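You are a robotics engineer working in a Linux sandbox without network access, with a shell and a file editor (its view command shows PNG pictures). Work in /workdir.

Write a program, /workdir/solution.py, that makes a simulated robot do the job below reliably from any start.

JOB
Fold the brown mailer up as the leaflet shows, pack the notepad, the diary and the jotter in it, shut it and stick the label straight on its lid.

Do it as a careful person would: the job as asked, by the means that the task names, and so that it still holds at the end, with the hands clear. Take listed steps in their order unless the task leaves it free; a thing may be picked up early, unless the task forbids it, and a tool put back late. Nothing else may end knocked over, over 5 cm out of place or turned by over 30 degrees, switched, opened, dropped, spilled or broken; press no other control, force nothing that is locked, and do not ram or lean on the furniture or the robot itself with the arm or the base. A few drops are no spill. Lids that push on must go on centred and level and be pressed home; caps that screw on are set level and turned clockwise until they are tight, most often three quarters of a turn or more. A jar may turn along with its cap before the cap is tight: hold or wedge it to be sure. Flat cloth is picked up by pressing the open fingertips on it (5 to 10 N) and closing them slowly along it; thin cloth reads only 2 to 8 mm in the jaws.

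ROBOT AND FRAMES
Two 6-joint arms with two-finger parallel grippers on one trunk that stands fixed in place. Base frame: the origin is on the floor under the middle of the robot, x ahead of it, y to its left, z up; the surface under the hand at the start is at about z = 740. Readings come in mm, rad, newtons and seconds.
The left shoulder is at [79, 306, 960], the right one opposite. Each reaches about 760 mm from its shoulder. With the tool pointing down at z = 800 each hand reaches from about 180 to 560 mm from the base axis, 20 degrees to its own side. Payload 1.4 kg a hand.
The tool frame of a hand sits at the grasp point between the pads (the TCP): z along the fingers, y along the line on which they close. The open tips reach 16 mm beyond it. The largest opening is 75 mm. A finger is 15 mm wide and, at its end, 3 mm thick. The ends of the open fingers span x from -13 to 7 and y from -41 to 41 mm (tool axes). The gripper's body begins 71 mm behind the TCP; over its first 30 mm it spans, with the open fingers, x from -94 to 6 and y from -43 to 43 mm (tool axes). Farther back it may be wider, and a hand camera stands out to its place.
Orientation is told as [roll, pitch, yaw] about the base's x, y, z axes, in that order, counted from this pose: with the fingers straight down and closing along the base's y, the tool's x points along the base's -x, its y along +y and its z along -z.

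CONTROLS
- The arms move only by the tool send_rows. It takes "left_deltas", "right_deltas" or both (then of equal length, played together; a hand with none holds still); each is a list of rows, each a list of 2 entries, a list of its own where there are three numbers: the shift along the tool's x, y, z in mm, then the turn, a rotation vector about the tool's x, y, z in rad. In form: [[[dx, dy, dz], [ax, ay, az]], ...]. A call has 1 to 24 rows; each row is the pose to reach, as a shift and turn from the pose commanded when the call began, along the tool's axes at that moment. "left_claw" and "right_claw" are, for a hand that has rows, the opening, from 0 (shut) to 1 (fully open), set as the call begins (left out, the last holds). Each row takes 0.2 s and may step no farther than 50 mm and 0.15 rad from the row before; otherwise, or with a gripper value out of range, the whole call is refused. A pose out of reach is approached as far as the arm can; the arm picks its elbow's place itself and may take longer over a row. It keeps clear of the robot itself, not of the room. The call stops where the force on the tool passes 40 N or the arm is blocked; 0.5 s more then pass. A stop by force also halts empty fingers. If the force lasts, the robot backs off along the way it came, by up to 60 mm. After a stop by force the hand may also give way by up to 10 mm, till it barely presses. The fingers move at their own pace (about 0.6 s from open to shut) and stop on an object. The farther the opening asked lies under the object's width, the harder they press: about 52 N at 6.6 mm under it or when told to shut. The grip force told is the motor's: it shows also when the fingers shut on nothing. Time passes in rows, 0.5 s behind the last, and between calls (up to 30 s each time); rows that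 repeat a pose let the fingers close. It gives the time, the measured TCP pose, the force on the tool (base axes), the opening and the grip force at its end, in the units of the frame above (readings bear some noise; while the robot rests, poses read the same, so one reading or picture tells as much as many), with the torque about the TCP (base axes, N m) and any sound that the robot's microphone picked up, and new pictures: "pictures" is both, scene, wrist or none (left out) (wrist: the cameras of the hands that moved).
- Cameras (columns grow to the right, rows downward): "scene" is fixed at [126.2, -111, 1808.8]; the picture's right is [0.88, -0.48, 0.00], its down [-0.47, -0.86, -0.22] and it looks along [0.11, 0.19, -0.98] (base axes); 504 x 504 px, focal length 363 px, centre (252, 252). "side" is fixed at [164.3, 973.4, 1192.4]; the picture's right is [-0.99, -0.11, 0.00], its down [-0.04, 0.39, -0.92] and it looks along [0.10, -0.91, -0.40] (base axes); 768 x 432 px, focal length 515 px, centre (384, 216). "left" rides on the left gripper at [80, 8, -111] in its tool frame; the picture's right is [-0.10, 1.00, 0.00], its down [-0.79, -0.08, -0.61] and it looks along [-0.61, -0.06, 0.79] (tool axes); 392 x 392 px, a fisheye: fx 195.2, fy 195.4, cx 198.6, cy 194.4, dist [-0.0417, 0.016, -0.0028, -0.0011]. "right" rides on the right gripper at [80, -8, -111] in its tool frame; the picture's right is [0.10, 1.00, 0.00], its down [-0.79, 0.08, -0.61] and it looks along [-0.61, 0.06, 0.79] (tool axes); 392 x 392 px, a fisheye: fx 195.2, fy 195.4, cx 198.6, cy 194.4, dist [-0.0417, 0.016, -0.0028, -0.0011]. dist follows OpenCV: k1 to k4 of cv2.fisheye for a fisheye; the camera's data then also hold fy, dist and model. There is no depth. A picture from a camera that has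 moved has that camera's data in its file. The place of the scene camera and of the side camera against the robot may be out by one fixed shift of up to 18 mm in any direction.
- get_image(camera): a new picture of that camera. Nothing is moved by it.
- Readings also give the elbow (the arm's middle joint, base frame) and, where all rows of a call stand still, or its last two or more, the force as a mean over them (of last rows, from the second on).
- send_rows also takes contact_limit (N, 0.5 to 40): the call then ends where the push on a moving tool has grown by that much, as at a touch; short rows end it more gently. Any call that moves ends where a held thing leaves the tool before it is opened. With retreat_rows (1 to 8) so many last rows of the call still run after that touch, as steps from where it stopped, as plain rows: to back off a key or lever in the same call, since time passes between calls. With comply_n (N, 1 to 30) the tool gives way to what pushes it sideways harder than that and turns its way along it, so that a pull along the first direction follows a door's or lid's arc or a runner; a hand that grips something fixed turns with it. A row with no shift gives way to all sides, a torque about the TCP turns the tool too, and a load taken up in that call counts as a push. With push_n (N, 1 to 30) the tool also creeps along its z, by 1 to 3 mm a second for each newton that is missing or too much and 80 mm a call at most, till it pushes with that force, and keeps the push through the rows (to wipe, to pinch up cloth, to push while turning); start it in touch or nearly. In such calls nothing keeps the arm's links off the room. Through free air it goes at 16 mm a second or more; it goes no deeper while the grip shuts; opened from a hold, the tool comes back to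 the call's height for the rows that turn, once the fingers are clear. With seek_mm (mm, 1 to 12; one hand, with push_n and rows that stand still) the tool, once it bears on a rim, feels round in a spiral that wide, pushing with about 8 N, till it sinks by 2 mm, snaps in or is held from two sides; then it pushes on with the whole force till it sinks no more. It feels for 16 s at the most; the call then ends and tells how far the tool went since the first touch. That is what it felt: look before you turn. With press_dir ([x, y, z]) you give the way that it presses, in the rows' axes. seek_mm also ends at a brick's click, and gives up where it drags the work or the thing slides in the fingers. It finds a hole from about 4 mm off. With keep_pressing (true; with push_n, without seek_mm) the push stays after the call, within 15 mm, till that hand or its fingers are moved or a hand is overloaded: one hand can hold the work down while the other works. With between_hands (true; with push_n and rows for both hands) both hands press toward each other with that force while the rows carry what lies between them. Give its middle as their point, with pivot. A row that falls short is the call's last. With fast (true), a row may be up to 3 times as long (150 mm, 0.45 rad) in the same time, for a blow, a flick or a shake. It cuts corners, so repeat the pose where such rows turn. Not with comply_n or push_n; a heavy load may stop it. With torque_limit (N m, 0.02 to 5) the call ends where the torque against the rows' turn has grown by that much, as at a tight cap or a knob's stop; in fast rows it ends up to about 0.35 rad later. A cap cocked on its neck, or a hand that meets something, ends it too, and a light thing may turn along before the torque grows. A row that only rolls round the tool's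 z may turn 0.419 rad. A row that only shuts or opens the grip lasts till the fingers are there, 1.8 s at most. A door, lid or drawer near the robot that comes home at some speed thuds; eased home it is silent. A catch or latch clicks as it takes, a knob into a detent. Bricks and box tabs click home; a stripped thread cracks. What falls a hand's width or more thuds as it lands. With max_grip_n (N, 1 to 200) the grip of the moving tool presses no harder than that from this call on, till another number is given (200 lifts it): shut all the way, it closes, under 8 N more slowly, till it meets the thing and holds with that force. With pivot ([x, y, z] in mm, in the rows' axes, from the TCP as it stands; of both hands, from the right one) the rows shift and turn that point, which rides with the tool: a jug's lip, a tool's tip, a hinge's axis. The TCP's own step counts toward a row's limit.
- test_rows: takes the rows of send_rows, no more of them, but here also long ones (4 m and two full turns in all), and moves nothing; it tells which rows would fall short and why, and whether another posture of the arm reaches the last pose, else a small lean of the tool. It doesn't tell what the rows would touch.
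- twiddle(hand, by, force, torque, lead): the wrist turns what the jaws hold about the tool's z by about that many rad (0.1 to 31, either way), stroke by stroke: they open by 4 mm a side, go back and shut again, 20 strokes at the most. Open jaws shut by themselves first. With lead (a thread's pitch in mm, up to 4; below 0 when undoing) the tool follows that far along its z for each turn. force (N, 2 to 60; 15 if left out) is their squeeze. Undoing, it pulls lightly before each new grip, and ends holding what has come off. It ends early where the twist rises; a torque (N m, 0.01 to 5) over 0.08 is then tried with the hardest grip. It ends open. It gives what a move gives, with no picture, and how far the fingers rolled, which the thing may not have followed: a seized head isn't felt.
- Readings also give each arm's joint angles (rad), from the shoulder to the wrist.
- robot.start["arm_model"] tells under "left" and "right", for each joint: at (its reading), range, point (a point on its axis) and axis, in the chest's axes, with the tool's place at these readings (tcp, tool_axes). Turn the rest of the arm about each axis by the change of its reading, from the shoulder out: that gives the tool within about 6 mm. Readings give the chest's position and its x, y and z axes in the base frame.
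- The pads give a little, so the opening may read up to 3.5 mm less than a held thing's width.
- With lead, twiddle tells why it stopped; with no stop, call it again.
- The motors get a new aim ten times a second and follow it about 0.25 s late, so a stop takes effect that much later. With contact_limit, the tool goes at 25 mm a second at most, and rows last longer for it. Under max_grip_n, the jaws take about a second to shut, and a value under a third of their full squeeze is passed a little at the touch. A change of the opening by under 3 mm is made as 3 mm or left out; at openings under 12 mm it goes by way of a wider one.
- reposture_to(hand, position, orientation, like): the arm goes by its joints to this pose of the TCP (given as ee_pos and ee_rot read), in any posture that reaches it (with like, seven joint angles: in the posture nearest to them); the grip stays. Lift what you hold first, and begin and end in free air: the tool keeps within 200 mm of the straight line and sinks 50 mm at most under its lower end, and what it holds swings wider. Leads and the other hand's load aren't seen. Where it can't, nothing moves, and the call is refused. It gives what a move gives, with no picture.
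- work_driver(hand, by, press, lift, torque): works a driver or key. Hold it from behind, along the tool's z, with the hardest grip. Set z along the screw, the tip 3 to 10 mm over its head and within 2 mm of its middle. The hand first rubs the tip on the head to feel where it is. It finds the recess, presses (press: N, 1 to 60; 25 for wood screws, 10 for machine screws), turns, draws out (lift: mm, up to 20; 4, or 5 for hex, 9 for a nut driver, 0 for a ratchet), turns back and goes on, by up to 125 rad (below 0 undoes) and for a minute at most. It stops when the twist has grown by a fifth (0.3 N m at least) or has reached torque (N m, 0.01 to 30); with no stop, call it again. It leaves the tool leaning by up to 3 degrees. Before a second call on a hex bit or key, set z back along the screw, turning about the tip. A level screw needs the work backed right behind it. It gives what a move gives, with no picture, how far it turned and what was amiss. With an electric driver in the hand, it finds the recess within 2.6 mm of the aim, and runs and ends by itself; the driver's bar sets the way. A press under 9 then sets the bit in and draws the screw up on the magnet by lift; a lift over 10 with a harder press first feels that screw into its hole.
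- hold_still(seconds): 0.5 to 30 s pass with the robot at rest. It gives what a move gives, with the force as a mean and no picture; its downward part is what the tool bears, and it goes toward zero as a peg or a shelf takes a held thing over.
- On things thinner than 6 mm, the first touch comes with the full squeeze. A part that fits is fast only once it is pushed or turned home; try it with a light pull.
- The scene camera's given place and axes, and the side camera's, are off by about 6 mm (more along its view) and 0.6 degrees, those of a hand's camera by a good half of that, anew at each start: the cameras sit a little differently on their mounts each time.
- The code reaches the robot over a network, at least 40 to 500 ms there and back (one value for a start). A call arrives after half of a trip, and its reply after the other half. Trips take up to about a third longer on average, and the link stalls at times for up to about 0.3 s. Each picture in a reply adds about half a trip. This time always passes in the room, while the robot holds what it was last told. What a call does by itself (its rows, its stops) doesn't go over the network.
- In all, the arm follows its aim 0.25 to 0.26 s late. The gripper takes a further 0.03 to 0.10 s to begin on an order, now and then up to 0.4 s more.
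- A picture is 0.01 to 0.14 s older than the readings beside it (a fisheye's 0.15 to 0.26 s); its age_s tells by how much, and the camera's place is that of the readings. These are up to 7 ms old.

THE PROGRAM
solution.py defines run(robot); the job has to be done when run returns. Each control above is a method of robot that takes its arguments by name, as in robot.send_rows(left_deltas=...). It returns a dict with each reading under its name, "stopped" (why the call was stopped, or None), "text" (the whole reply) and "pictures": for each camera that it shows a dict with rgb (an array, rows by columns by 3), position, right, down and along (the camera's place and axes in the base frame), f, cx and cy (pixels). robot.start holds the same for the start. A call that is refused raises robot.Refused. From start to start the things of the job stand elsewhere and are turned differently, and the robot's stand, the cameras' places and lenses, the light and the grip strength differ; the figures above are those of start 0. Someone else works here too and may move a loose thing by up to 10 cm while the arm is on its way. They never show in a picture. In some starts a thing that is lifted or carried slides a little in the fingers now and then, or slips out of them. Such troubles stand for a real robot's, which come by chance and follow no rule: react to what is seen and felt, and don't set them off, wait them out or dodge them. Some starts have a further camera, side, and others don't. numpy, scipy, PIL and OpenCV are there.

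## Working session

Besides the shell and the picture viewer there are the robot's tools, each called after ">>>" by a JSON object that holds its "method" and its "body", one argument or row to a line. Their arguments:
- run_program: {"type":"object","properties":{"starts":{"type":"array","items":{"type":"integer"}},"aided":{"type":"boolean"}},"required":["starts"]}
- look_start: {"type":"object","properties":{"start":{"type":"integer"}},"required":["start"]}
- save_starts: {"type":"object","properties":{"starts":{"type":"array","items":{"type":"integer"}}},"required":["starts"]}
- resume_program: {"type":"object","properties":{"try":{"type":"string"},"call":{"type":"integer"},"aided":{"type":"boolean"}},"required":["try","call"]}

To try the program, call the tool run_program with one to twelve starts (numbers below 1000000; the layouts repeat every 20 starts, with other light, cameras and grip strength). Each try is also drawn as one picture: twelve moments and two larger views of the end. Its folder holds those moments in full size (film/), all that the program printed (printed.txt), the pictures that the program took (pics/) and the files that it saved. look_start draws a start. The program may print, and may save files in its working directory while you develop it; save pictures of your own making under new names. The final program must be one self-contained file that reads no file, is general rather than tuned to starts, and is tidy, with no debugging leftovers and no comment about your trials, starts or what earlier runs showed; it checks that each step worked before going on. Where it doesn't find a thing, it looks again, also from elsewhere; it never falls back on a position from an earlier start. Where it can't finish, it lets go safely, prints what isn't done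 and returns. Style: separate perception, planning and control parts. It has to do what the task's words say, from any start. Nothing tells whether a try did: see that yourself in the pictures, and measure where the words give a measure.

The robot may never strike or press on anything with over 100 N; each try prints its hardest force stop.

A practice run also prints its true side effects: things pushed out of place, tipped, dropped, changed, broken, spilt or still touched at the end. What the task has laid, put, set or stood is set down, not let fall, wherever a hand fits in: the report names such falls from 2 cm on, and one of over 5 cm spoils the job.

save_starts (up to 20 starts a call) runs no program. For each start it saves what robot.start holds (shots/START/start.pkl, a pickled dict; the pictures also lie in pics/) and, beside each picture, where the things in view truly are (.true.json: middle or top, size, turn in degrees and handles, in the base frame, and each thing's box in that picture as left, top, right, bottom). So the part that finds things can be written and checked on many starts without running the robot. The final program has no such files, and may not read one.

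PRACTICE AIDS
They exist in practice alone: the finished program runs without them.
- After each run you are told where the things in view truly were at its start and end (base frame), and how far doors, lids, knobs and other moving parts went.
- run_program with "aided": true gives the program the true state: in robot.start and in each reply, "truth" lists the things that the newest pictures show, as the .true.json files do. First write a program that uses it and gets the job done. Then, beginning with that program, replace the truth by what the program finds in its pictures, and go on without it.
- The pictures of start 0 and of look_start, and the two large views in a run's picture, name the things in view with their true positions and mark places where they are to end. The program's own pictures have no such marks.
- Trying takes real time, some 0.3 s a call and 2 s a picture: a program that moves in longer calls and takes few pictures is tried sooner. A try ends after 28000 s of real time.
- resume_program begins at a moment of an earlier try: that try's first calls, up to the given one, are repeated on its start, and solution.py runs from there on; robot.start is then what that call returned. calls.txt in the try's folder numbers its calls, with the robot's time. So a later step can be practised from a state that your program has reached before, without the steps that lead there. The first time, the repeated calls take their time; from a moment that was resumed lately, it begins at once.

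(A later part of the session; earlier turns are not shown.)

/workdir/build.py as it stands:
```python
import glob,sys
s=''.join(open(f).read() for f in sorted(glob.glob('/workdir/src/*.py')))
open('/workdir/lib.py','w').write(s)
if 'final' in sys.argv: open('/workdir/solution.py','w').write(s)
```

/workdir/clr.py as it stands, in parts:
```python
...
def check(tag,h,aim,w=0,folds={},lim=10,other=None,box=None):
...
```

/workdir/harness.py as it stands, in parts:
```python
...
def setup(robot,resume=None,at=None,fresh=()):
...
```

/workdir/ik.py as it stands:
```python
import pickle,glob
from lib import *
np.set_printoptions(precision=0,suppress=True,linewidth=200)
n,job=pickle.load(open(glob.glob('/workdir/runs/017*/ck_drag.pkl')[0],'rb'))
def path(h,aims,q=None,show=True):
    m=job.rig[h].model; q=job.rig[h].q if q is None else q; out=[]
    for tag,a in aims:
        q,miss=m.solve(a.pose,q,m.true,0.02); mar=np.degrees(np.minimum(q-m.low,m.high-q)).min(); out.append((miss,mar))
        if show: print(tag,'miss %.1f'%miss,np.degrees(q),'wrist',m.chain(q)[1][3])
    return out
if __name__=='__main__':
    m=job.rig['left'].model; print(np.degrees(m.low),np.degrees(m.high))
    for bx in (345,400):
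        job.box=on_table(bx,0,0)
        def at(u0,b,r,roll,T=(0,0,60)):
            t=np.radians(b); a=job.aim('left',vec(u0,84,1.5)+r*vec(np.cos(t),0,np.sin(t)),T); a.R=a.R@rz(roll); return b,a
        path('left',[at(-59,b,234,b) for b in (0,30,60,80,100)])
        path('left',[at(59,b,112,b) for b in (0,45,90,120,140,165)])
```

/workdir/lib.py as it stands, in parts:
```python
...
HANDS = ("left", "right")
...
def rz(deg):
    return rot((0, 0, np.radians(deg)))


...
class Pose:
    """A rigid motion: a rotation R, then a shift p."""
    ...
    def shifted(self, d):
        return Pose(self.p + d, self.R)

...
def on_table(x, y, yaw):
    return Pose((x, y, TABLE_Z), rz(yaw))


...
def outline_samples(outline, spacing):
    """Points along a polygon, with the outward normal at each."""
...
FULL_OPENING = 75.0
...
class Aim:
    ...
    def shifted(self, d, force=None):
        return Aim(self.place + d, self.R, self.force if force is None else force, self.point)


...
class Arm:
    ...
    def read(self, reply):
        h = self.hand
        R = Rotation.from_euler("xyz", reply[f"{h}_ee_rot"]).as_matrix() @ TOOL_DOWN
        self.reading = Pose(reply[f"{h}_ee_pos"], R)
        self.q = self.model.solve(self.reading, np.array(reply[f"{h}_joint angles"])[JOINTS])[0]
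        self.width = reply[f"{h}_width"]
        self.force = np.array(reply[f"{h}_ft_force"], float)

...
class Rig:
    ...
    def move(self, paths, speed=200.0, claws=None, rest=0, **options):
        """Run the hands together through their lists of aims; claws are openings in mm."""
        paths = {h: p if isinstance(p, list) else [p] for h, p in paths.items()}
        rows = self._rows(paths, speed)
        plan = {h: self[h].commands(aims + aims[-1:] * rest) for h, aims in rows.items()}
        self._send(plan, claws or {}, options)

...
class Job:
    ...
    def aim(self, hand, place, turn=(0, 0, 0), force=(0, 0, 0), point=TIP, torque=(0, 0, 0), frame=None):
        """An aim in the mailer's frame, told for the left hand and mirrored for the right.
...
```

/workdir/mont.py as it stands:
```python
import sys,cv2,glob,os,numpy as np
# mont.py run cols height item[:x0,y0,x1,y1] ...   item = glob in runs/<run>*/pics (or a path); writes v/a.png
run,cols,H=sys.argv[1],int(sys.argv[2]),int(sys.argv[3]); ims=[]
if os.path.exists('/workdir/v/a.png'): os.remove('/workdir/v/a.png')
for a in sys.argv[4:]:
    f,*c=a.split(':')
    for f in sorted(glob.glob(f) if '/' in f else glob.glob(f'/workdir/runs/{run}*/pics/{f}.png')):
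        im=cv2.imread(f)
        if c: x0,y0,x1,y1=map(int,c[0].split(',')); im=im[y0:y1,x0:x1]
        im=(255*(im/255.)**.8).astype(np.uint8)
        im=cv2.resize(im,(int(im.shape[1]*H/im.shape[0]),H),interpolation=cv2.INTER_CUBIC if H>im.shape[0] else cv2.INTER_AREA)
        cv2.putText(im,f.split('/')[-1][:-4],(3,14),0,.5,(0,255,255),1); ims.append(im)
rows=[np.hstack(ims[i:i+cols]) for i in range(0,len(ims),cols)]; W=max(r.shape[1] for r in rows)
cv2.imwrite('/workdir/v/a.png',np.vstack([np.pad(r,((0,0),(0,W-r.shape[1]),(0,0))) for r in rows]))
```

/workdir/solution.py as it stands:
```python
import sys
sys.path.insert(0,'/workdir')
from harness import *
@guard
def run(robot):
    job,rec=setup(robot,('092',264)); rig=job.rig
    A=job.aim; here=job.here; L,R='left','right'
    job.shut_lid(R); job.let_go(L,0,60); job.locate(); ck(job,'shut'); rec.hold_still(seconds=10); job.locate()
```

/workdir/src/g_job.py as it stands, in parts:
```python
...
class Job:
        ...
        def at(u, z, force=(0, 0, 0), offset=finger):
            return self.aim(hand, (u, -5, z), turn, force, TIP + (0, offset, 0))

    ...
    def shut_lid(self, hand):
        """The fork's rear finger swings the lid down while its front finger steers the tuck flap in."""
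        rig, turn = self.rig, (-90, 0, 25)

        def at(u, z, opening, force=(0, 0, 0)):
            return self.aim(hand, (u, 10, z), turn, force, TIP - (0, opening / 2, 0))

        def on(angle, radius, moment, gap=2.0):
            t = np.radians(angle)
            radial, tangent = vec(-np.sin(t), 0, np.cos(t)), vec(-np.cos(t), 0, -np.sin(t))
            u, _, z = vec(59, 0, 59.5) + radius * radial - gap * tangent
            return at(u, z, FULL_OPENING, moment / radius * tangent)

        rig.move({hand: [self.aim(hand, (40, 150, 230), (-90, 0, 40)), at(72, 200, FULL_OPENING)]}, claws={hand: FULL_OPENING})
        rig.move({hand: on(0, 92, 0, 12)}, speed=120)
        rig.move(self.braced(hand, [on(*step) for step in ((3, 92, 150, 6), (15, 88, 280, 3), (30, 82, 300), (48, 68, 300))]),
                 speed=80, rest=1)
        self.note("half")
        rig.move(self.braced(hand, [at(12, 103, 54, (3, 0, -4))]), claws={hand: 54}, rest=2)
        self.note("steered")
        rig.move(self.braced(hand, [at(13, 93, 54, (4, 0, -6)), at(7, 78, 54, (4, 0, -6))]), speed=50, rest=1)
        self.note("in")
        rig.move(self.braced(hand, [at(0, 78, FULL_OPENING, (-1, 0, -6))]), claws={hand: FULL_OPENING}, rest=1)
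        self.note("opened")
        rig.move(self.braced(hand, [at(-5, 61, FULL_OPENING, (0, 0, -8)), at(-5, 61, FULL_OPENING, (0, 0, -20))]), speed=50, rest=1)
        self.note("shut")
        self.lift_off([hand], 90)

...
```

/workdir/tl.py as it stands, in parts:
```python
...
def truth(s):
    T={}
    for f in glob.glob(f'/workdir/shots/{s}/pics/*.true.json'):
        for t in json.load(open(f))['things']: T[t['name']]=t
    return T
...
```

>>> {"method": "resume_program", "body": {
  "try": "runs/092_start15",
  "call": 264,
  "aided": true
}}

```text
start 15: the program ran to its end; ended at 445 s after 21 calls; force stops 0; side effects: none; picture: runs/095_start15/film.png
truly, at the start (base frame, mm): brown mailer middle [322.0, -11.0, 741.0], turned -82.0 degrees; notepad middle [342.0, 322.0, 748.0], turned -13.0 degrees; brown mailer inside top [326.0, -10.0, 743.0], turned -82.0 degrees; diary middle [472.0, 390.0, 748.0], turned 6.0 degrees; jotter middle [472.0, 270.0, 748.0], turned -127.0 degrees; label middle [506.0, -268.0, 815.0], turned -88.0 degrees; brown mailer front wall middle [235.0, -23.0, 741.0], turned to 0.0 degrees (shut 90.0, open 0.0); brown mailer left inner wall middle [295.0, 189.0, 741.0], turned to 0.0 degrees (shut 90.0, open 0.0); brown mailer right front ear middle [254.0, -153.0, 741.0], turned to -0.0 degrees (shut 90.0, open 0.0); brown mailer right outer wall middle [341.0, -147.0, 741.0], turned to 0.0 degrees (shut 90.0, open 0.0); brown mailer left wall top middle [299.0, 157.0, 741.0], turned to 0.0 degrees (shut 90.0, open 0.0); brown mailer left back ear middle [390.0, 131.0, 741.0], turned to 0.0 degrees (shut 90.0, open 0.0); brown mailer left front ear middle [219.0, 107.0, 741.0], turned to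 -0.0 degrees (shut 90.0, open 0.0); brown mailer back wall middle [410.0, 1.0, 741.0], turned to -0.0 degrees (shut 90.0, open 0.0); brown mailer left outer wall middle [304.0, 125.0, 741.0], turned to 0.0 degrees (shut 90.0, open 0.0); brown mailer right wall top middle [345.0, -179.0, 741.0], turned to 0.0 degrees (shut 90.0, open 0.0)
truly, at the end (base frame, mm): brown mailer middle [345.0, -1.0, 741.0], turned -94.0 degrees; notepad middle [335.0, 333.0, 748.0], turned -8.0 degrees; diary middle [472.0, 390.0, 748.0], turned 6.0 degrees; jotter middle [513.0, 286.0, 748.0], turned -119.0 degrees; label middle [510.0, -257.0, 815.0], turned -104.0 degrees; brown mailer left wall top middle [353.0, 104.0, 800.0], turned to 87.2 degrees (shut 90.0, open 0.0); brown mailer lid middle [359.0, -2.0, 837.0], turned to 48.3 degrees (shut 90.0, open 0.0); brown mailer left lid wing middle [352.0, 91.0, 822.0], turned to 101.9 degrees (shut 90.0, open 0.0); brown mailer left outer wall middle [353.0, 107.0, 771.0], turned to 89.5 degrees (shut 90.0, open 0.0); brown mailer left inner wall middle [352.0, 100.0, 771.0], turned to 92.1 degrees (shut 90.0, open 0.0); brown mailer tuck flap middle [293.0, 3.0, 862.0], turned to 69.2 degrees (shut 90.0, open 0.0); brown mailer right lid wing middle [338.0, -93.0, 822.0], turned to 103.1 degrees (shut 90.0, open 0.0); brown mailer back wall middle [403.0, -6.0, 771.0], turned to 91.0 degrees (shut 90.0, open 0.0); brown mailer right wall top middle [337.0, -106.0, 800.0], turned to 83.1 degrees (shut 90.0, open 0.0); brown mailer right inner wall middle [337.0, -102.0, 772.0], turned to 96.1 degrees (shut 90.0, open 0.0); brown mailer right outer wall middle [336.0, -110.0, 771.0], turned to 89.6 degrees (shut 90.0, open 0.0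)
truly, parts that move: brown mailer front wall turns from 90 (shut) to 0 (open) degrees: 0 at the start, 0 to 90.7 on the way, 90.7 at the end; brown mailer left inner wall turns from 90 (shut) to 0 (open) degrees: 0 at the start, 0 to 94.1 on the way, 92.1 at the end; brown mailer right front ear turns from 90 (shut) to 0 (open) degrees: -0 at the start, -0 to -0 on the way, -0 at the end; brown mailer right outer wall turns from 90 (shut) to 0 (open) degrees: 0 at the start, 0 to 89.6 on the way, 89.6 at the end; brown mailer left wall top turns from 90 (shut) to 0 (open) degrees: 0 at the start, 0 to 88.1 on the way, 87.2 at the end; brown mailer left back ear turns from 90 (shut) to 0 (open) degrees: 0 at the start, 0 to 90 on the way, 90 at the end; brown mailer left front ear turns from 90 (shut) to 0 (open) degrees: -0 at the start, -0 to -0 on the way, -0 at the end; brown mailer back wall turns from 90 (shut) to 0 (open) degrees: -0 at the start, -0 to 91.3 on the way, 91 at the end
```

```bash
cd /workdir; ./lg 095; python3 mont.py 095 3 330 'p*_side:180,30,600,400'
```

```text
resumed at 264 off 0.2
 [267] half l [ 14.  101.2  60.4] e[ 1.   0.7 -4.4] r1 F[-0.1  1.  12.3] w0 | r [ -1.7 -11.9 103.9] e[-11.5  -1.9  -2.6] r2 F[ 1.2 -1.2  2.1] w75
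  TRUE[268] half [353.6  -2.2   0.4] ypr [-0.8 -0.1 -0. ] back=91 Lw=102 lid=56 Rw=103 tuck=87 | ~front=90
 [269] steered l [ 13.  100.7  60.6] e[-0.   0.3 -4.2] r1 F[ 3.  -0.7 13. ] w0 | r [ 31.   -8.7 100.1] e[19.   1.3 -2.9] r4 F[3.4 2.3 0.9] w54
  TRUE[270] steered [353.6  -2.3   0.5] ypr [-0.8 -0.1  0.1] back=91 Lw=102 lid=42 Rw=103 tuck=87 | ~front=90
 [271] in l [ 12.8 100.7  60.6] e[-0.2  0.2 -4.3] r1 F[ 4.4  1.3 12.4] w0 | r [42.5 -4.3 82. ] e[35.5  5.7  4. ] r8 F[2.1 1.8 5.6] w53
  TRUE[272] in [353.6  -2.3   0.5] ypr [-0.8 -0.1  0. ] back=91 Lw=102 lid=46 Rw=103 tuck=87 | ~front=90
 [273] opened l [ 11.4 101.2  60.5] e[-1.6  0.7 -4.3] r0 F[-0.5  0.8 13.5] w0 | r [30.  -6.5 78.5] e[30.   3.5  0.5] r6 F[-1.  -2.7  4.8] w74
  TRUE[274] opened [345.9  -1.3   0.4] ypr [-3.9 -0.2  0.1] back=91 Lw=102 lid=54 Rw=103 tuck=87 | ~front=90
 [275] shut l [ 11.3 101.1  60.4] e[-1.7  0.6 -4.4] r0 F[ 1.3  2.3 12.1] w0 | r [25.  -6.7 61.5] e[30.   3.3  0.5] r7 F[ 2.2 -1.2 19.5] w74
  TRUE[276] shut [345.9  -1.4   0.5] ypr [-3.9 -0.1  0. ] back=91 Lw=102 lid=85 Rw=103 | ~front=90 tuck=87
  TRUE[282] loc [344.7  -1.2   0.5] ypr [-4.4 -0.1 -0. ] back=91 Lw=102 lid=48 Rw=103 tuck=69 | ~front=90
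CK shut 282
  TRUE[285] loc [344.7  -1.2   0.5] ypr [-4.4 -0.1 -0. ] back=91 Lw=102 lid=48 Rw=103 tuck=69 | ~front=90
```

View /workdir/v/a.png

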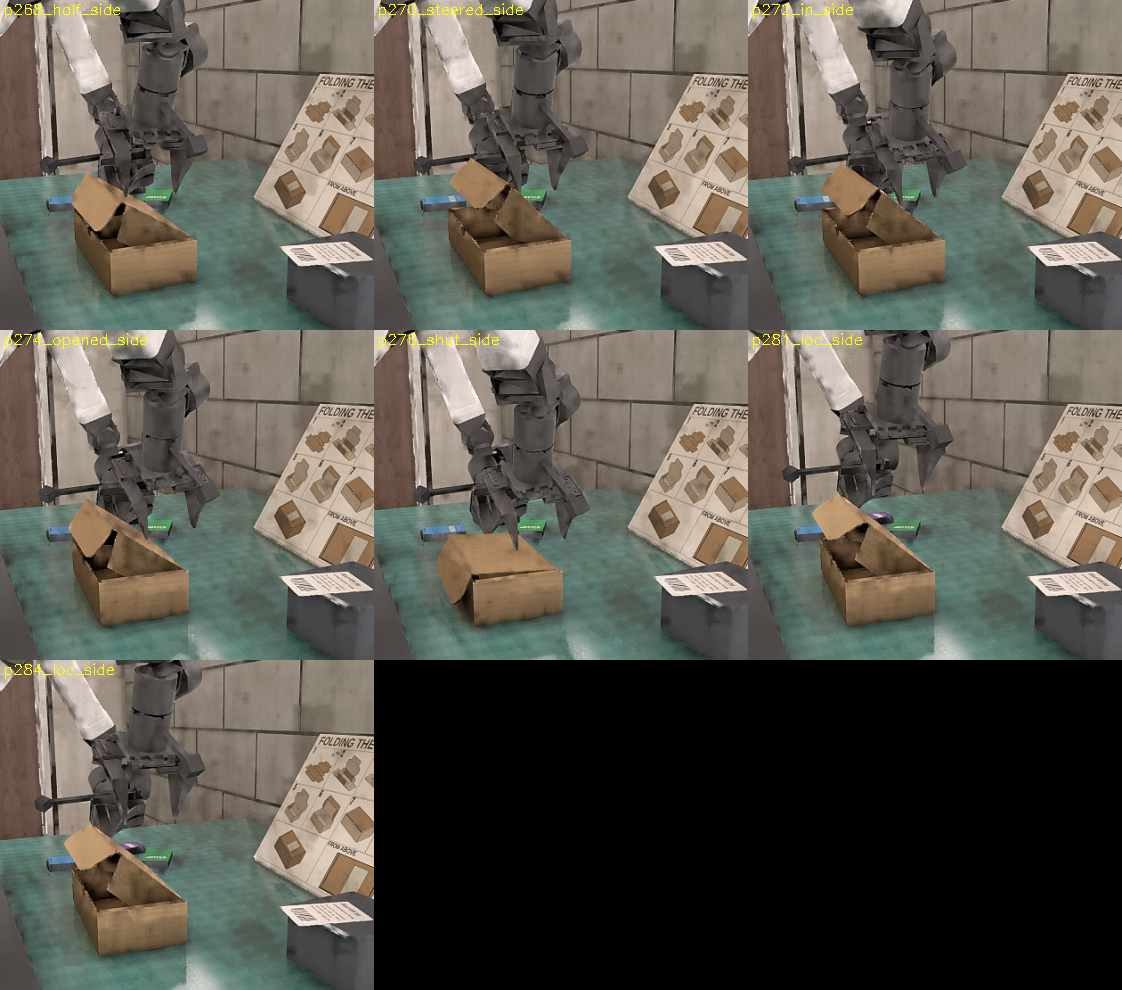

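```bash
cd /workdir; sed -i 's/force, TIP - (0, opening \/ 2, 0))/force, TIP + (0, opening \/ 2, 0))/' src/g_job.py; python3 build.py
```

```text
(no output)
```

>>> {"method": "resume_program", "body": {
  "try": "runs/092_start15",
  "call": 264,
  "aided": true
}}

```text
start 15: the program ran to its end; ended at 445 s after 21 calls; force stops 0; side effects: none; picture: runs/096_start15/film.png
truly, at the start (base frame, mm): brown mailer middle [322.0, -11.0, 741.0], turned -82.0 degrees; notepad middle [342.0, 322.0, 748.0], turned -13.0 degrees; brown mailer inside top [326.0, -10.0, 743.0], turned -82.0 degrees; diary middle [472.0, 390.0, 748.0], turned 6.0 degrees; jotter middle [472.0, 270.0, 748.0], turned -127.0 degrees; label middle [506.0, -268.0, 815.0], turned -88.0 degrees; brown mailer front wall middle [235.0, -23.0, 741.0], turned to 0.0 degrees (shut 90.0, open 0.0); brown mailer left inner wall middle [295.0, 189.0, 741.0], turned to 0.0 degrees (shut 90.0, open 0.0); brown mailer right front ear middle [254.0, -153.0, 741.0], turned to -0.0 degrees (shut 90.0, open 0.0); brown mailer right outer wall middle [341.0, -147.0, 741.0], turned to 0.0 degrees (shut 90.0, open 0.0); brown mailer left wall top middle [299.0, 157.0, 741.0], turned to 0.0 degrees (shut 90.0, open 0.0); brown mailer left back ear middle [390.0, 131.0, 741.0], turned to 0.0 degrees (shut 90.0, open 0.0); brown mailer left front ear middle [219.0, 107.0, 741.0], turned to -0.0 degrees (shut 90.0, open 0.0); brown mailer back wall middle [410.0, 1.0, 741.0], turned to -0.0 degrees (shut 90.0, open 0.0); brown mailer left outer wall middle [304.0, 125.0, 741.0], turned to 0.0 degrees (shut 90.0, open 0.0); brown mailer right wall top middle [345.0, -179.0, 741.0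], turned to 0.0 degrees (shut 90.0, open 0.0)
truly, at the end (base frame, mm): brown mailer middle [352.0, -2.0, 741.0], turned -92.0 degrees; notepad middle [335.0, 333.0, 748.0], turned -8.0 degrees; diary middle [472.0, 390.0, 748.0], turned 6.0 degrees; jotter middle [513.0, 286.0, 748.0], turned -119.0 degrees; label middle [510.0, -257.0, 815.0], turned -104.0 degrees; brown mailer tuck flap middle [299.0, -1.0, 860.0], turned to 70.2 degrees (shut 90.0, open 0.0); brown mailer left wall top middle [355.0, 103.0, 800.0], turned to 86.5 degrees (shut 90.0, open 0.0); brown mailer left lid wing middle [354.0, 90.0, 821.0], turned to 101.9 degrees (shut 90.0, open 0.0); brown mailer left outer wall middle [355.0, 106.0, 771.0], turned to 89.5 degrees (shut 90.0, open 0.0); brown mailer lid middle [366.0, -3.0, 836.0], turned to 49.3 degrees (shut 90.0, open 0.0); brown mailer left inner wall middle [355.0, 99.0, 771.0], turned to 92.8 degrees (shut 90.0, open 0.0); brown mailer right lid wing middle [349.0, -95.0, 821.0], turned to 103.2 degrees (shut 90.0, open 0.0); brown mailer front wall middle [293.0, -1.0, 770.0], turned to 90.8 degrees (shut 90.0, open 0.0); brown mailer right wall top middle [349.0, -108.0, 800.0], turned to 83.1 degrees (shut 90.0, open 0.0); brown mailer right inner wall middle [349.0, -104.0, 772.0], turned to 96.1 degrees (shut 90.0, open 0.0); brown mailer right outer wall middle [349.0, -111.0, 771.0], turned to 89.6 degrees (shut 90.0, open 0.0)
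truly, parts that move: brown mailer front wall turns from 90 (shut) to 0 (open) degrees: 0 at the start, 0 to 91.3 on the way, 90.8 at the end; brown mailer left inner wall turns from 90 (shut) to 0 (open) degrees: 0 at the start, 0 to 94.1 on the way, 92.8 at the end; brown mailer right front ear turns from 90 (shut) to 0 (open) degrees: -0 at the start, -0 to -0 on the way, -0 at the end; brown mailer right outer wall turns from 90 (shut) to 0 (open) degrees: 0 at the start, 0 to 89.6 on the way, 89.6 at the end; brown mailer left wall top turns from 90 (shut) to 0 (open) degrees: 0 at the start, 0 to 87.5 on the way, 86.5 at the end; brown mailer left back ear turns from 90 (shut) to 0 (open) degrees: 0 at the start, 0 to 90 on the way, 90 at the end; brown mailer left front ear turns from 90 (shut) to 0 (open) degrees: -0 at the start, -0 to -0 on the way, -0 at the end; brown mailer back wall turns from 90 (shut) to 0 (open) degrees: -0 at the start, -0 to 91.3 on the way, 91 at the end
```

```bash
cd /workdir; ./lg 096; python3 mont.py 096 4 260 'p*_side:180,30,600,400'
```

```text
resumed at 264 off 0.2
 [267] half l [ 13.8 100.8  60.5] e[ 0.8  0.4 -4.3] r1 F[ 1.7  0.2 12. ] w0 | r [  1.6 -11.6 102.3] e[-8.2 -1.6 -4.1] r1 F[ 0.5 -1.   4.5] w75
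  TRUE[268] half [352.9  -2.2   0.4] ypr [-1.1 -0.   0. ] front=90 Lw=102 lid=54 Rw=103 tuck=87 | ~back=91
 [269] steered l [ 12.6 100.2  60.4] e[-0.4 -0.2 -4.4] r1 F[ 3.4  0.  13.6] w0 | r [ 13.6 -12.5  97.4] e[ 1.6 -2.5 -5.6] r1 F[-6.4 -2.4  1.2] w54
  TRUE[270] steered [352.3  -2.4   0.5] ypr [-1.5 -0.2  0. ] back=91 front=90 Lw=102 lid=53 Rw=103 tuck=106 | ~Lbe=90
 [271] in l [ 12.5 100.2  60.3] e[-0.5 -0.2 -4.5] r1 F[ 3.5  1.  13.4] w0 | r [ 13.9 -12.2  83.9] e[ 6.9 -2.2  5.9] r2 F[-2.4 -2.3 10.8] w54
  TRUE[272] in [352.3  -2.3   0.4] ypr [-1.5 -0.1  0. ] back=91 front=90 Lw=102 lid=64 Rw=103 tuck=116 | ~Lbe=90
 [273] opened l [ 13.1 100.4  60.4] e[ 0.1 -0.  -4.4] r1 F[-0.   0.6 13.1] w0 | r [ 12.3 -11.1  76.4] e[12.3 -1.1 -1.6] r3 F[6.2 1.2 3.5] w75
  TRUE[274] opened [352.   -2.3   0.4] ypr [-1.6 -0.   0.1] back=91 front=90 Lw=102 lid=70 Rw=103 tuck=87 | ~Lbe=90
 [275] shut l [ 13.1 100.5  60.4] e[ 0.1  0.  -4.5] r1 F[ 1.7  0.6 12.7] w0 | r [  6.3 -15.   59.3] e[11.3 -5.  -1.7] r3 F[ 1.1 -2.4 19.3] w75
  TRUE[276] shut [351.8  -2.2   0.4] ypr [-1.7  0.   0. ] front=91 Lw=102 lid=86 Rw=103 tuck=58 | ~back=91
  TRUE[282] loc [351.9  -2.5   0.5] ypr [-1.6 -0.   0. ] front=91 Lw=102 lid=49 Rw=103 tuck=70 | ~back=91
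CK shut 282
  TRUE[285] loc [351.9  -2.5   0.5] ypr [-1.6 -0.   0. ] front=91 Lw=102 lid=49 Rw=103 tuck=70 | ~back=91
```

View /workdir/v/a.png

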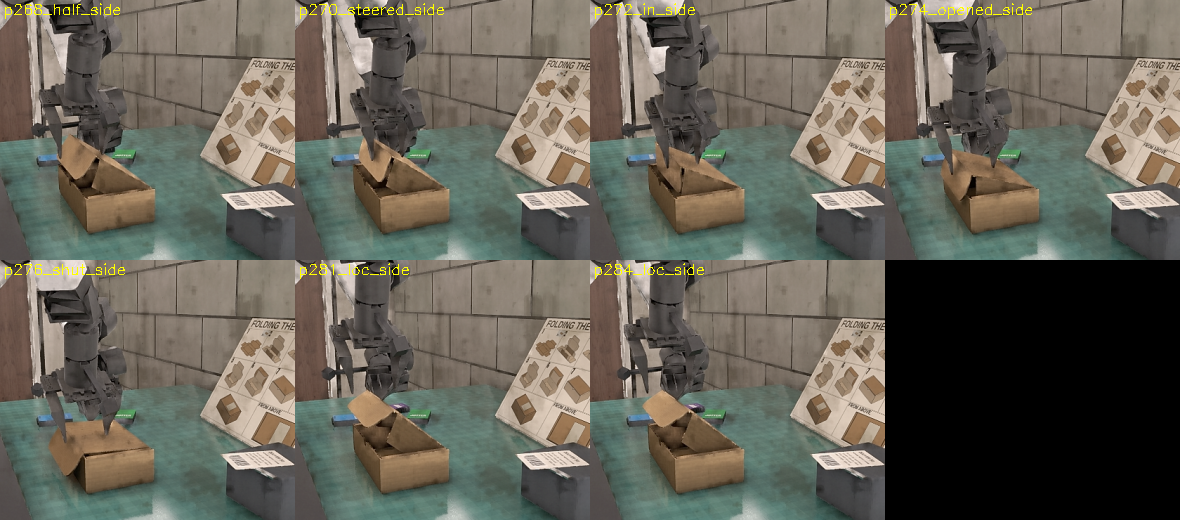

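```bash
cd /workdir; python3 - <<'E'
s=open('src/g_job.py').read()
s=s.replace("[at(13, 93, 54, (4, 0, -6)), at(7, 78, 54, (4, 0, -6))]","[at(13, 93, 54, (4, 0, -6)), at(8, 82, 54, (3, 0, -9)), at(2, 70, 54, (0, 0, -10))]")
s=s.replace("[at(0, 78, FULL_OPENING, (-1, 0, -6))]","[at(-5, 70, FULL_OPENING, (-2, 0, -8))]")
s=s.replace("at(-5, 61, FULL_OPENING, (0, 0, -8)), at(-5, 61, FULL_OPENING, (0, 0, -20))","at(-8, 61, FULL_OPENING, (-2, 0, -8)), at(-8, 61, FULL_OPENING, (-2, 0, -22))")
open('src/g_job.py','w').write(s)
E
python3 build.py
```

```text
(no output)
```

>>> {"method": "resume_program", "body": {
  "try": "runs/092_start15",
  "call": 264,
  "aided": true
}}

```text
start 15: the program ran to its end; ended at 446 s after 21 calls; force stops 0; side effects: none; picture: runs/097_start15/film.png
truly, at the start (base frame, mm): brown mailer middle [322.0, -11.0, 741.0], turned -82.0 degrees; notepad middle [342.0, 322.0, 748.0], turned -13.0 degrees; brown mailer inside top [326.0, -10.0, 743.0], turned -82.0 degrees; diary middle [472.0, 390.0, 748.0], turned 6.0 degrees; jotter middle [472.0, 270.0, 748.0], turned -127.0 degrees; label middle [506.0, -268.0, 815.0], turned -88.0 degrees; brown mailer front wall middle [235.0, -23.0, 741.0], turned to 0.0 degrees (shut 90.0, open 0.0); brown mailer left inner wall middle [295.0, 189.0, 741.0], turned to 0.0 degrees (shut 90.0, open 0.0); brown mailer right front ear middle [254.0, -153.0, 741.0], turned to -0.0 degrees (shut 90.0, open 0.0); brown mailer right outer wall middle [341.0, -147.0, 741.0], turned to 0.0 degrees (shut 90.0, open 0.0); brown mailer left wall top middle [299.0, 157.0, 741.0], turned to 0.0 degrees (shut 90.0, open 0.0); brown mailer left back ear middle [390.0, 131.0,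 741.0], turned to 0.0 degrees (shut 90.0, open 0.0); brown mailer left front ear middle [219.0, 107.0, 741.0], turned to -0.0 degrees (shut 90.0, open 0.0); brown mailer back wall middle [410.0, 1.0, 741.0], turned to -0.0 degrees (shut 90.0, open 0.0); brown mailer left outer wall middle [304.0, 125.0, 741.0], turned to 0.0 degrees (shut 90.0, open 0.0); brown mailer right wall top middle [345.0, -179.0, 741.0], turned to 0.0 degrees (shut 90.0, open 0.0)
truly, at the end (base frame, mm): brown mailer middle [348.0, -3.0, 741.0], turned -94.0 degrees; notepad middle [335.0, 333.0, 748.0], turned -8.0 degrees; diary middle [472.0, 390.0, 748.0], turned 6.0 degrees; jotter middle [513.0, 286.0, 748.0], turned -119.0 degrees; label middle [510.0, -257.0, 815.0], turned -104.0 degrees; brown mailer left wall top middle [355.0, 102.0, 800.0], turned to 86.7 degrees (shut 90.0, open 0.0); brown mailer left outer wall middle [355.0, 106.0, 771.0], turned to 89.5 degrees (shut 90.0, open 0.0); brown mailer left inner wall middle [355.0, 99.0, 771.0], turned to 92.6 degrees (shut 90.0, open 0.0); brown mailer left lid wing middle [354.0, 90.0, 777.0], turned to 101.9 degrees (shut 90.0, open 0.0); brown mailer lid middle [348.0, -3.0, 798.0], turned to 90.4 degrees (shut 90.0, open 0.0); brown mailer tuck flap middle [292.0, 1.0, 771.0], turned to 89.2 degrees (shut 90.0, open 0.0); brown mailer front wall middle [289.0, 1.0, 770.0], turned to 89.1 degrees (shut 90.0, open 0.0); brown mailer right wall top middle [341.0, -108.0, 800.0], turned to 83.1 degrees (shut 90.0, open 0.0); brown mailer right lid wing middle [342.0, -94.0, 777.0], turned to 103.2 degrees (shut 90.0, open 0.0); brown mailer right inner wall middle [341.0, -104.0, 772.0], turned to 96.1 degrees (shut 90.0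, open 0.0); brown mailer right outer wall middle [341.0, -111.0, 771.0], turned to 89.6 degrees (shut 90.0, open 0.0)
truly, parts that move: brown mailer front wall turns from 90 (shut) to 0 (open) degrees: 0 at the start, 0 to 89.5 on the way, 89.1 at the end; brown mailer left inner wall turns from 90 (shut) to 0 (open) degrees: 0 at the start, 0 to 94.1 on the way, 92.6 at the end; brown mailer right front ear turns from 90 (shut) to 0 (open) degrees: -0 at the start, -0 to -0 on the way, -0 at the end; brown mailer right outer wall turns from 90 (shut) to 0 (open) degrees: 0 at the start, 0 to 89.6 on the way, 89.6 at the end; brown mailer left wall top turns from 90 (shut) to 0 (open) degrees: 0 at the start, 0 to 87.6 on the way, 86.7 at the end; brown mailer left back ear turns from 90 (shut) to 0 (open) degrees: 0 at the start, 0 to 90 on the way, 90 at the end; brown mailer left front ear turns from 90 (shut) to 0 (open) degrees: -0 at the start, -0 to -0 on the way, -0 at the end; brown mailer back wall turns from 90 (shut) to 0 (open) degrees: -0 at the start, -0 to 91.3 on the way, 91.3 at the end
```

```bash
cd /workdir; ./lg 097; python3 mont.py 097 4 260 'p*_side:180,30,600,400'
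```

```text
resumed at 264 off 0.2
 [267] half l [ 13.9 101.   60.5] e[ 0.8  0.5 -4.3] r1 F[ 1.6  0.  12. ] w0 | r [  1.5 -11.4 103.1] e[-8.3 -1.4 -3.4] r1 F[1.5 0.2 5.1] w75
  TRUE[268] half [353.2  -2.2   0.4] ypr [-0.9  0.   0.1] front=90 Lw=102 lid=54 Rw=103 tuck=87 | ~back=91
 [269] steered l [ 12.7 100.5  60.6] e[-0.3  0.1 -4.2] r1 F[ 5.7  1.3 13.7] w0 | r [ 13.2 -12.4  97.2] e[ 1.2 -2.4 -5.8] r1 F[-6.2 -2.4  1.1] w54
  TRUE[270] steered [352.9  -2.3   0.5] ypr [-1.1 -0.1  0. ] back=91 front=90 Lw=102 lid=54 Rw=103 tuck=104 | ~Lbe=90
 [271] in l [ 13.3 100.7  60.5] e[ 0.3  0.2 -4.3] r1 F[ 2.5  0.4 12.2] w0 | r [  7.4 -11.4  75.9] e[ 5.4 -1.4  5.9] r2 F[-2.  -2.7 16.2] w56
  TRUE[272] in [352.9  -2.2   0.5] ypr [-1.1 -0.   0. ] back=91 front=90 Lw=102 lid=71 Rw=103 tuck=111 | ~Lbe=90
 [273] opened l [ 13.8 100.5  60.5] e[ 0.7  0.  -4.4] r1 F[-1.5 -0.2 12.8] w0 | r [ -9.7 -15.6  57.5] e[ -4.7  -5.6 -12.5] r2 F[3.  0.5 2.5] w75
  TRUE[274] opened [347.9  -2.7   0.3] ypr [-3.7  0.1  0. ] front=89 Lw=102 lid=91 Rw=103 tuck=89 | ~back=91
 [275] shut l [ 14.  100.6  60.4] e[ 1.   0.1 -4.4] r1 F[-1.6 -0.2 12.1] w0 | r [-12.8 -20.2  52.9] e[ -4.8 -10.2  -8.1] r3 F[-0.3 -2.2 24. ] w75
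  TRUE[276] shut [347.9  -2.7   0.3] ypr [-3.7  0.1  0. ] front=89 Lw=102 lid=91 Rw=103 tuck=89 | ~back=91
  TRUE[282] loc [348.   -2.7   0.4] ypr [-3.7  0.  -0. ] front=89 Lw=102 lid=90 Rw=103 tuck=89 | ~back=91
CK shut 282
  TRUE[285] loc [348.   -2.7   0.4] ypr [-3.7  0.  -0. ] front=89 Lw=102 lid=90 Rw=103 tuck=89 | ~back=91
```

View /workdir/v/a.png

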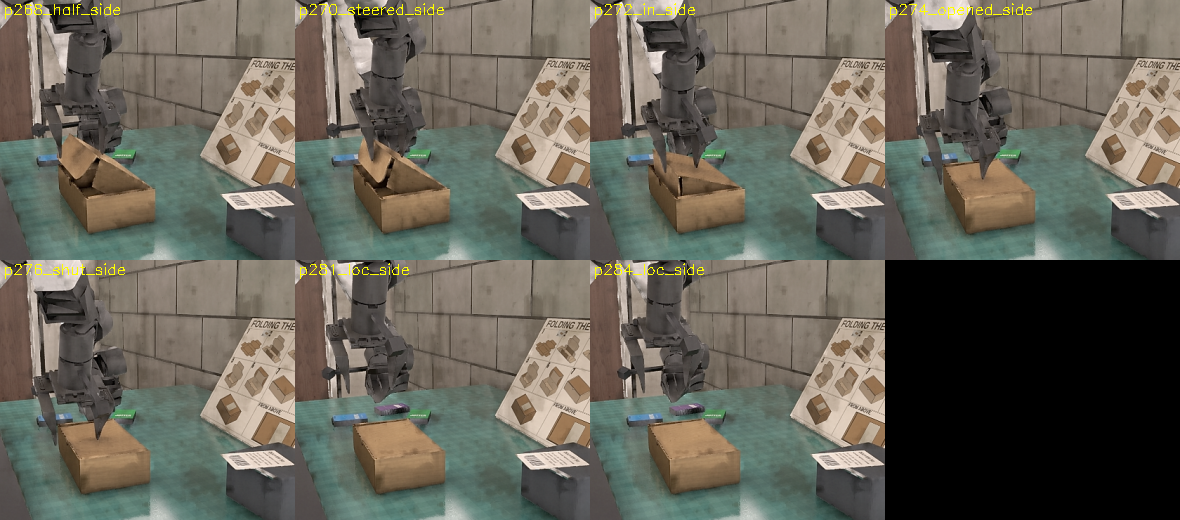

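```bash
cd /workdir
cat > t29.py <<'E'
from clr import *
from tl import truth
L,R='left','right'
F={'front':89,'back':91}
for h in HANDS: F.update({f'{h} front ear':90,f'{h} back ear':90,f'{h} outer':90,f'{h} top':83,f'{h} inner':97})
for bx in ((360,0,0),(390,60,7)):
  job.box=on_table(*bx)
  for turn in ((-90,0,0),(-90,5,0),(-90,10,0),(-90,0,15),(-90,5,15),(-90,0,25)):
    for z in (6,38):
        check(f'{bx} {turn} {z}',L,job.aim(L,(0,0,z),turn),68,F,lim=15)
T=truth(15)
for n in ('notepad','diary','jotter','label'): print(T[n])
print([n for n in T if 'brown' not in n])
def corners(t):
    return (np.array([(45,28),(45,-28),(-45,-28),(-45,28)])@rz(t['yaw'])[:2,:2].T+t['centre'][:2])
for s in range(20):
    T=truth(s); B=[T[n] for n in ('notepad','diary','jotter') if n in T]
    P=[outline_samples(corners(b),2)[0] for b in B]
    g=[min(cKDTree(P[j]).query(P[i])[0].min() for j in range(len(B)) if j!=i) for i in range(len(B))]
    print(s,[(b['centre'][:2],b['yaw']) for b in B],np.round(g),[b['size'] for b in B][0])
E
python3 t29.py
```

```text
(360, 0, 0) (-90, 0, 0) 6 l  J4:37 f+/back:4 f+/lid:-1 f+/Rw:0 f-/front:6 plate/lid:13 plate/Rw:13 j5/lid:0 j5/tuck:-0 j5/Rw:0
(360, 0, 0) (-90, 0, 0) 38 l  J4:32 f+/back:13 f+/lid:-0 f+/Rw:0 f-/front:15 plate/lid:12 plate/Rw:12 j5/tuck:-0
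(360, 0, 0) (-90, 5, 0) 6 l  J4:43 f+/back:10 f+/lid:5 f+/Rw:5 f-/floor:13 f-/front:0 f-/Rt:12 f-/Ri:12 j5/lid:3 j5/tuck:1 j5/Rw:3
(360, 0, 0) (-90, 5, 0) 38 l  J4:38 f+/lid:4 f+/Rw:4 f-/front:12 j5/tuck:2
(360, 0, 0) (-90, 10, 0) 6 l  J4:49 f+/lid:12 f+/Rw:12 f-/floor:9 f-/front:0 f-/Rfe:12 f-/Ro:13 f-/Rt:8 f-/Ri:8 j5/lid:14 j5/tuck:13 j5/Rw:15
(360, 0, 0) (-90, 10, 0) 38 l  J4:43 f+/lid:11 f+/Rw:11 f-/front:8
(360, 0, 0) (-90, 0, 15) 6 l  J4:56 f+/back:4 f+/lid:-0 f-/front:6 plate/lid:12 j5/lid:4 j5/tuck:-1
(360, 0, 0) (-90, 0, 15) 38 l  J4:50 f+/back:13 f+/lid:-1 f-/front:15 plate/lid:12 j5/tuck:1
(360, 0, 0) (-90, 5, 15) 6 l  J4:62 f+/back:9 f+/lid:4 f-/floor:12 f-/front:-0 j5/lid:13 j5/tuck:-1
(360, 0, 0) (-90, 5, 15) 38 l  J4:56 f+/lid:4 f-/front:11 j5/tuck:0
(360, 0, 0) (-90, 0, 25) 6 l  J4:68 f+/floor:14 f+/back:2 f+/lid:-1 f-/floor:14 f-/front:4 plate/lid:12 j5/lid:7 j5/tuck:-0
(360, 0, 0) (-90, 0, 25) 38 l  J4:62 f+/back:12 f+/lid:-1 f-/front:14 plate/lid:12 plate/tuck:12 j5/tuck:0
(390, 60, 7) (-90, 0, 0) 6 l  J4:40 f+/back:4 f+/lid:-1 f+/Rw:0 f-/front:6 plate/lid:13 plate/Rw:13 j5/lid:-1 j5/tuck:-1 j5/Rw:-0
(390, 60, 7) (-90, 0, 0) 38 l  J4:35 f+/back:13 f+/lid:-0 f+/Rw:0 f-/front:15 plate/lid:12 plate/Rw:12 j5/tuck:1
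(390, 60, 7) (-90, 5, 0) 6 l  J4:46 f+/back:10 f+/lid:5 f+/Rw:5 f-/floor:13 f-/front:0 f-/Rt:12 f-/Ri:12 j5/lid:1 j5/tuck:-0 j5/Rw:2
(390, 60, 7) (-90, 5, 0) 38 l  J4:41 f+/lid:4 f+/Rw:4 f-/front:12 j5/tuck:1
(390, 60, 7) (-90, 10, 0) 6 l  J4:52 f+/lid:12 f+/Rw:12 f-/floor:9 f-/front:0 f-/Rfe:12 f-/Ro:13 f-/Rt:8 f-/Ri:8 j5/lid:12 j5/tuck:10 j5/Rw:13
(390, 60, 7) (-90, 10, 0) 38 l  J4:47 f+/lid:11 f+/Rw:11 f-/front:8 j5/tuck:13
(390, 60, 7) (-90, 0, 15) 6 l  J4:58 f+/back:4 f+/lid:-0 f-/front:6 plate/lid:12 j5/lid:4 j5/tuck:-0
(390, 60, 7) (-90, 0, 15) 38 l  J4:52 f+/back:13 f+/lid:-1 f-/front:15 plate/lid:12 j5/tuck:1
(390, 60, 7) (-90, 5, 15) 6 l  J4:64 f+/back:9 f+/lid:4 f-/floor:12 f-/front:-0 j5/lid:12 j5/tuck:-1
(390, 60, 7) (-90, 5, 15) 38 l  J4:58 f+/lid:4 f-/front:11 j5/tuck:1
(390, 60, 7) (-90, 0, 25) 6 l  J3:66 f+/floor:14 f+/back:2 f+/lid:-1 f-/floor:14 f-/front:4 plate/lid:12 j5/lid:6 j5/tuck:-1
(390, 60, 7) (-90, 0, 25) 38 l  J4:63 f+/back:12 f+/lid:-1 f-/front:14 plate/lid:12 plate/tuck:12 j5/tuck:0
{'name': 'notepad', 'centre': [342.0, 322.0, 748.0], 'size': [90.0, 56.0, 16.0], 'yaw': -13.0, 'tilt': 0, 'foot_top_z': [740.0, 756.0], 'box': [207, 64, 257, 123]}
{'name': 'diary', 'centre': [472.0, 390.0, 748.0], 'size': [90.0, 56.0, 16.0], 'yaw': 6.0, 'tilt': 0, 'foot_top_z': [740.0, 756.0], 'box': [250, 131, 282, 179]}
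{'name': 'jotter', 'centre': [472.0, 270.0, 748.0], 'size': [90.0, 56.0, 16.0], 'yaw': -127.0, 'tilt': 0, 'foot_top_z': [740.0, 756.0], 'box': [176, 139, 233, 185]}
{'name': 'label', 'centre': [506.0, -268.0, 815.0], 'size': [62.0, 90.0, 0.0], 'yaw': -88.0, 'tilt': 0, 'foot_top_z': [814.0, 816.0], 'box': [5, 204, 31, 230]}
['notepad', 'diary', 'jotter', 'label']
0 [([237.0, 468.0], -161.0), ([304.0, 347.0], 148.0), ([506.0, 322.0], -61.0)] [ 56.  56. 104.] [90.0, 56.0, 16.0]
1 [([590.0, 138.0], 18.0), ([588.0, 274.0], 36.0), ([435.0, 228.0], 89.0)] [62. 62. 72.] [90.0, 56.0, 16.0]
2 [([375.0, 424.0], -41.0), ([430.0, 302.0], 110.0), ([638.0, 253.0], -19.0)] [ 36.  36. 119.] [90.0, 56.0, 16.0]
3 [([314.0, 564.0], 166.0), ([454.0, 553.0], -152.0), ([511.0, 375.0], 42.0)] [ 42.  42. 118.] [90.0, 56.0, 16.0]
4 [([380.0, 444.0], 79.0), ([557.0, 352.0], 38.0), ([635.0, 451.0], 5.0)] [117.  25.  25.] [90.0, 56.0, 16.0]
5 [([252.0, 469.0], 24.0), ([395.0, 364.0], 93.0), ([486.0, 336.0], -78.0)] [82. 27. 27.] [90.0, 56.0, 16.0]
6 [([228.0, 411.0], -172.0), ([419.0, 458.0], -47.0), ([546.0, 340.0], 119.0)] [103.  78.  78.] [90.0, 56.0, 16.0]
7 [([542.0, 285.0], 98.0), ([421.0, 236.0], -64.0), ([385.0, 360.0], -20.0)] [62. 32. 32.] [90.0, 56.0, 16.0]
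8 [([329.0, 241.0], -89.0), ([505.0, 324.0], 72.0), ([629.0, 169.0], 8.0)] [109. 104. 104.] [90.0, 56.0, 16.0]
9 [([482.0, 272.0], -30.0), ([471.0, 402.0], 72.0), ([633.0, 285.0], 145.0)] [39. 39. 49.] [90.0, 56.0, 16.0]
10 [([499.0, 280.0], -34.0), ([220.0, 232.0], 175.0), ([486.0, 165.0], -14.0)] [ 45. 181.  45.] [90.0, 56.0, 16.0]
11 [([530.0, 156.0], -173.0), ([258.0, 266.0], 30.0), ([434.0, 324.0], -120.0)] [104.  85.  85.] [90.0, 56.0, 16.0]
12 [([219.0, 289.0], 153.0), ([435.0, 223.0], 27.0), ([569.0, 172.0], 1.0)] [129.  42.  42.] [90.0, 56.0, 16.0]
13 [([358.0, 457.0], 13.0), ([345.0, 317.0], 82.0), ([448.0, 310.0], 53.0)] [55. 29. 29.] [90.0, 56.0, 16.0]
14 [([290.0, 380.0], -83.0), ([402.0, 365.0], 111.0), ([539.0, 346.0], -61.0)] [44. 44. 59.] [90.0, 56.0, 16.0]
15 [([342.0, 322.0], -13.0), ([472.0, 390.0], 6.0), ([472.0, 270.0], -127.0)] [43. 40. 40.] [90.0, 56.0, 16.0]
16 [([423.0, 223.0], 177.0), ([475.0, 337.0], 164.0), ([595.0, 145.0], 168.0)] [59. 59. 91.] [90.0, 56.0, 16.0]
17 [([314.0, 399.0], 102.0), ([488.0, 427.0], 89.0), ([627.0, 350.0], -63.0)] [111.  67.  67.] [90.0, 56.0, 16.0]
18 [([336.0, 329.0], -76.0), ([506.0, 238.0], -119.0), ([491.0, 373.0], 60.0)] [82. 32. 32.] [90.0, 56.0, 16.0]
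19 [([458.0, 469.0], 93.0), ([322.0, 385.0], -47.0), ([518.0, 335.0], -90.0)] [46. 79. 46.] [90.0, 56.0, 16.0]
```

```bash
cd /workdir; cat > t30.py <<'E'
from tl import *
for s in range(20):
    T=truth(s); l=T.get('label'); m=T['brown mailer']
    print(s,l and (l['centre'],l['yaw']+90),'mailer',m['centre'][:2],m['yaw']+90,[k for k in l if k not in('name','centre','size','yaw','tilt','foot_top_z','box')] if l else '')
E
python3 t30.py; cat > solution.py <<'E'
import sys
sys.path.insert(0,'/workdir')
from harness import *
@guard
def run(robot):
    job,rec=setup(robot,('097','shut')); rig=job.rig
    A=job.aim; here=job.here; L,R='left','right'
    lab=Pose((510,-257,815),rz(-14))
    rig.move({L:A(L,(-30,200,200),(0,0,20)),R:A(R,(-20,200,200),(-45,10,20))},claws={R:75})
    for i,(p,t) in enumerate((((-20,0,60),(0,10,0)),((-75,0,10),(0,35,0)),((-85,0,-30),(0,45,0)),((-40,-10,40),(-70,0,25)))):
        rig.move({R:A(R,p,t,frame=lab)},rest=1); rec.tag=f'_l{i}'; r=rec.get_image(camera='right'); print([t for t in r['truth'] if t['name']=='label'])
        rig.move({R:rig[R].aim.shifted((0,0,60))})
E
```

```text
0 ([294.0, -278.0, 815.0], 17.0) mailer [283.0, 55.0] 17.0 []
1 ([449.0, -439.0, 815.0], -21.0) mailer [372.0, -110.0] 15.0 []
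2 ([423.0, -355.0, 815.0], -21.0) mailer [403.0, 29.0] -32.0 []
3 ([245.0, -223.0, 815.0], 35.0) mailer [353.0, 103.0] 1.0 []
4 ([559.0, -234.0, 815.0], -19.0) mailer [401.0, 107.0] -5.0 []
5 ([294.0, -288.0, 815.0], -23.0) mailer [333.0, 7.0] -7.0 []
6 ([406.0, -203.0, 815.0], -5.0) mailer [308.0, 43.0] -4.0 []
7 ([347.0, -341.0, 815.0], 33.0) mailer [265.0, 85.0] -12.0 []
8 ([554.0, -349.0, 815.0], -4.0) mailer [422.0, -48.0] -27.0 []
9 ([440.0, -356.0, 815.0], 27.0) mailer [421.0, -20.0] 21.0 []
10 ([357.0, -345.0, 815.0], -36.0) mailer [249.0, -35.0] 9.0 []
11 ([398.0, -483.0, 815.0], 34.0) mailer [311.0, -78.0] 2.0 []
12 ([361.0, -398.0, 815.0], -30.0) mailer [310.0, -102.0] 11.0 []
13 ([386.0, -309.0, 815.0], 20.0) mailer [289.0, -46.0] -7.0 []
14 ([404.0, -226.0, 815.0], -7.0) mailer [360.0, 73.0] 0.0 []
15 ([506.0, -268.0, 815.0], 2.0) mailer [322.0, -11.0] 8.0 []
16 ([398.0, -449.0, 815.0], 28.0) mailer [362.0, -131.0] 10.0 []
17 ([421.0, -219.0, 815.0], -7.0) mailer [413.0, 83.0] -18.0 []
18 ([604.0, -322.0, 815.0], 31.0) mailer [407.0, -66.0] 30.0 []
19 ([333.0, -298.0, 815.0], 20.0) mailer [267.0, 75.0] -26.0 []
```

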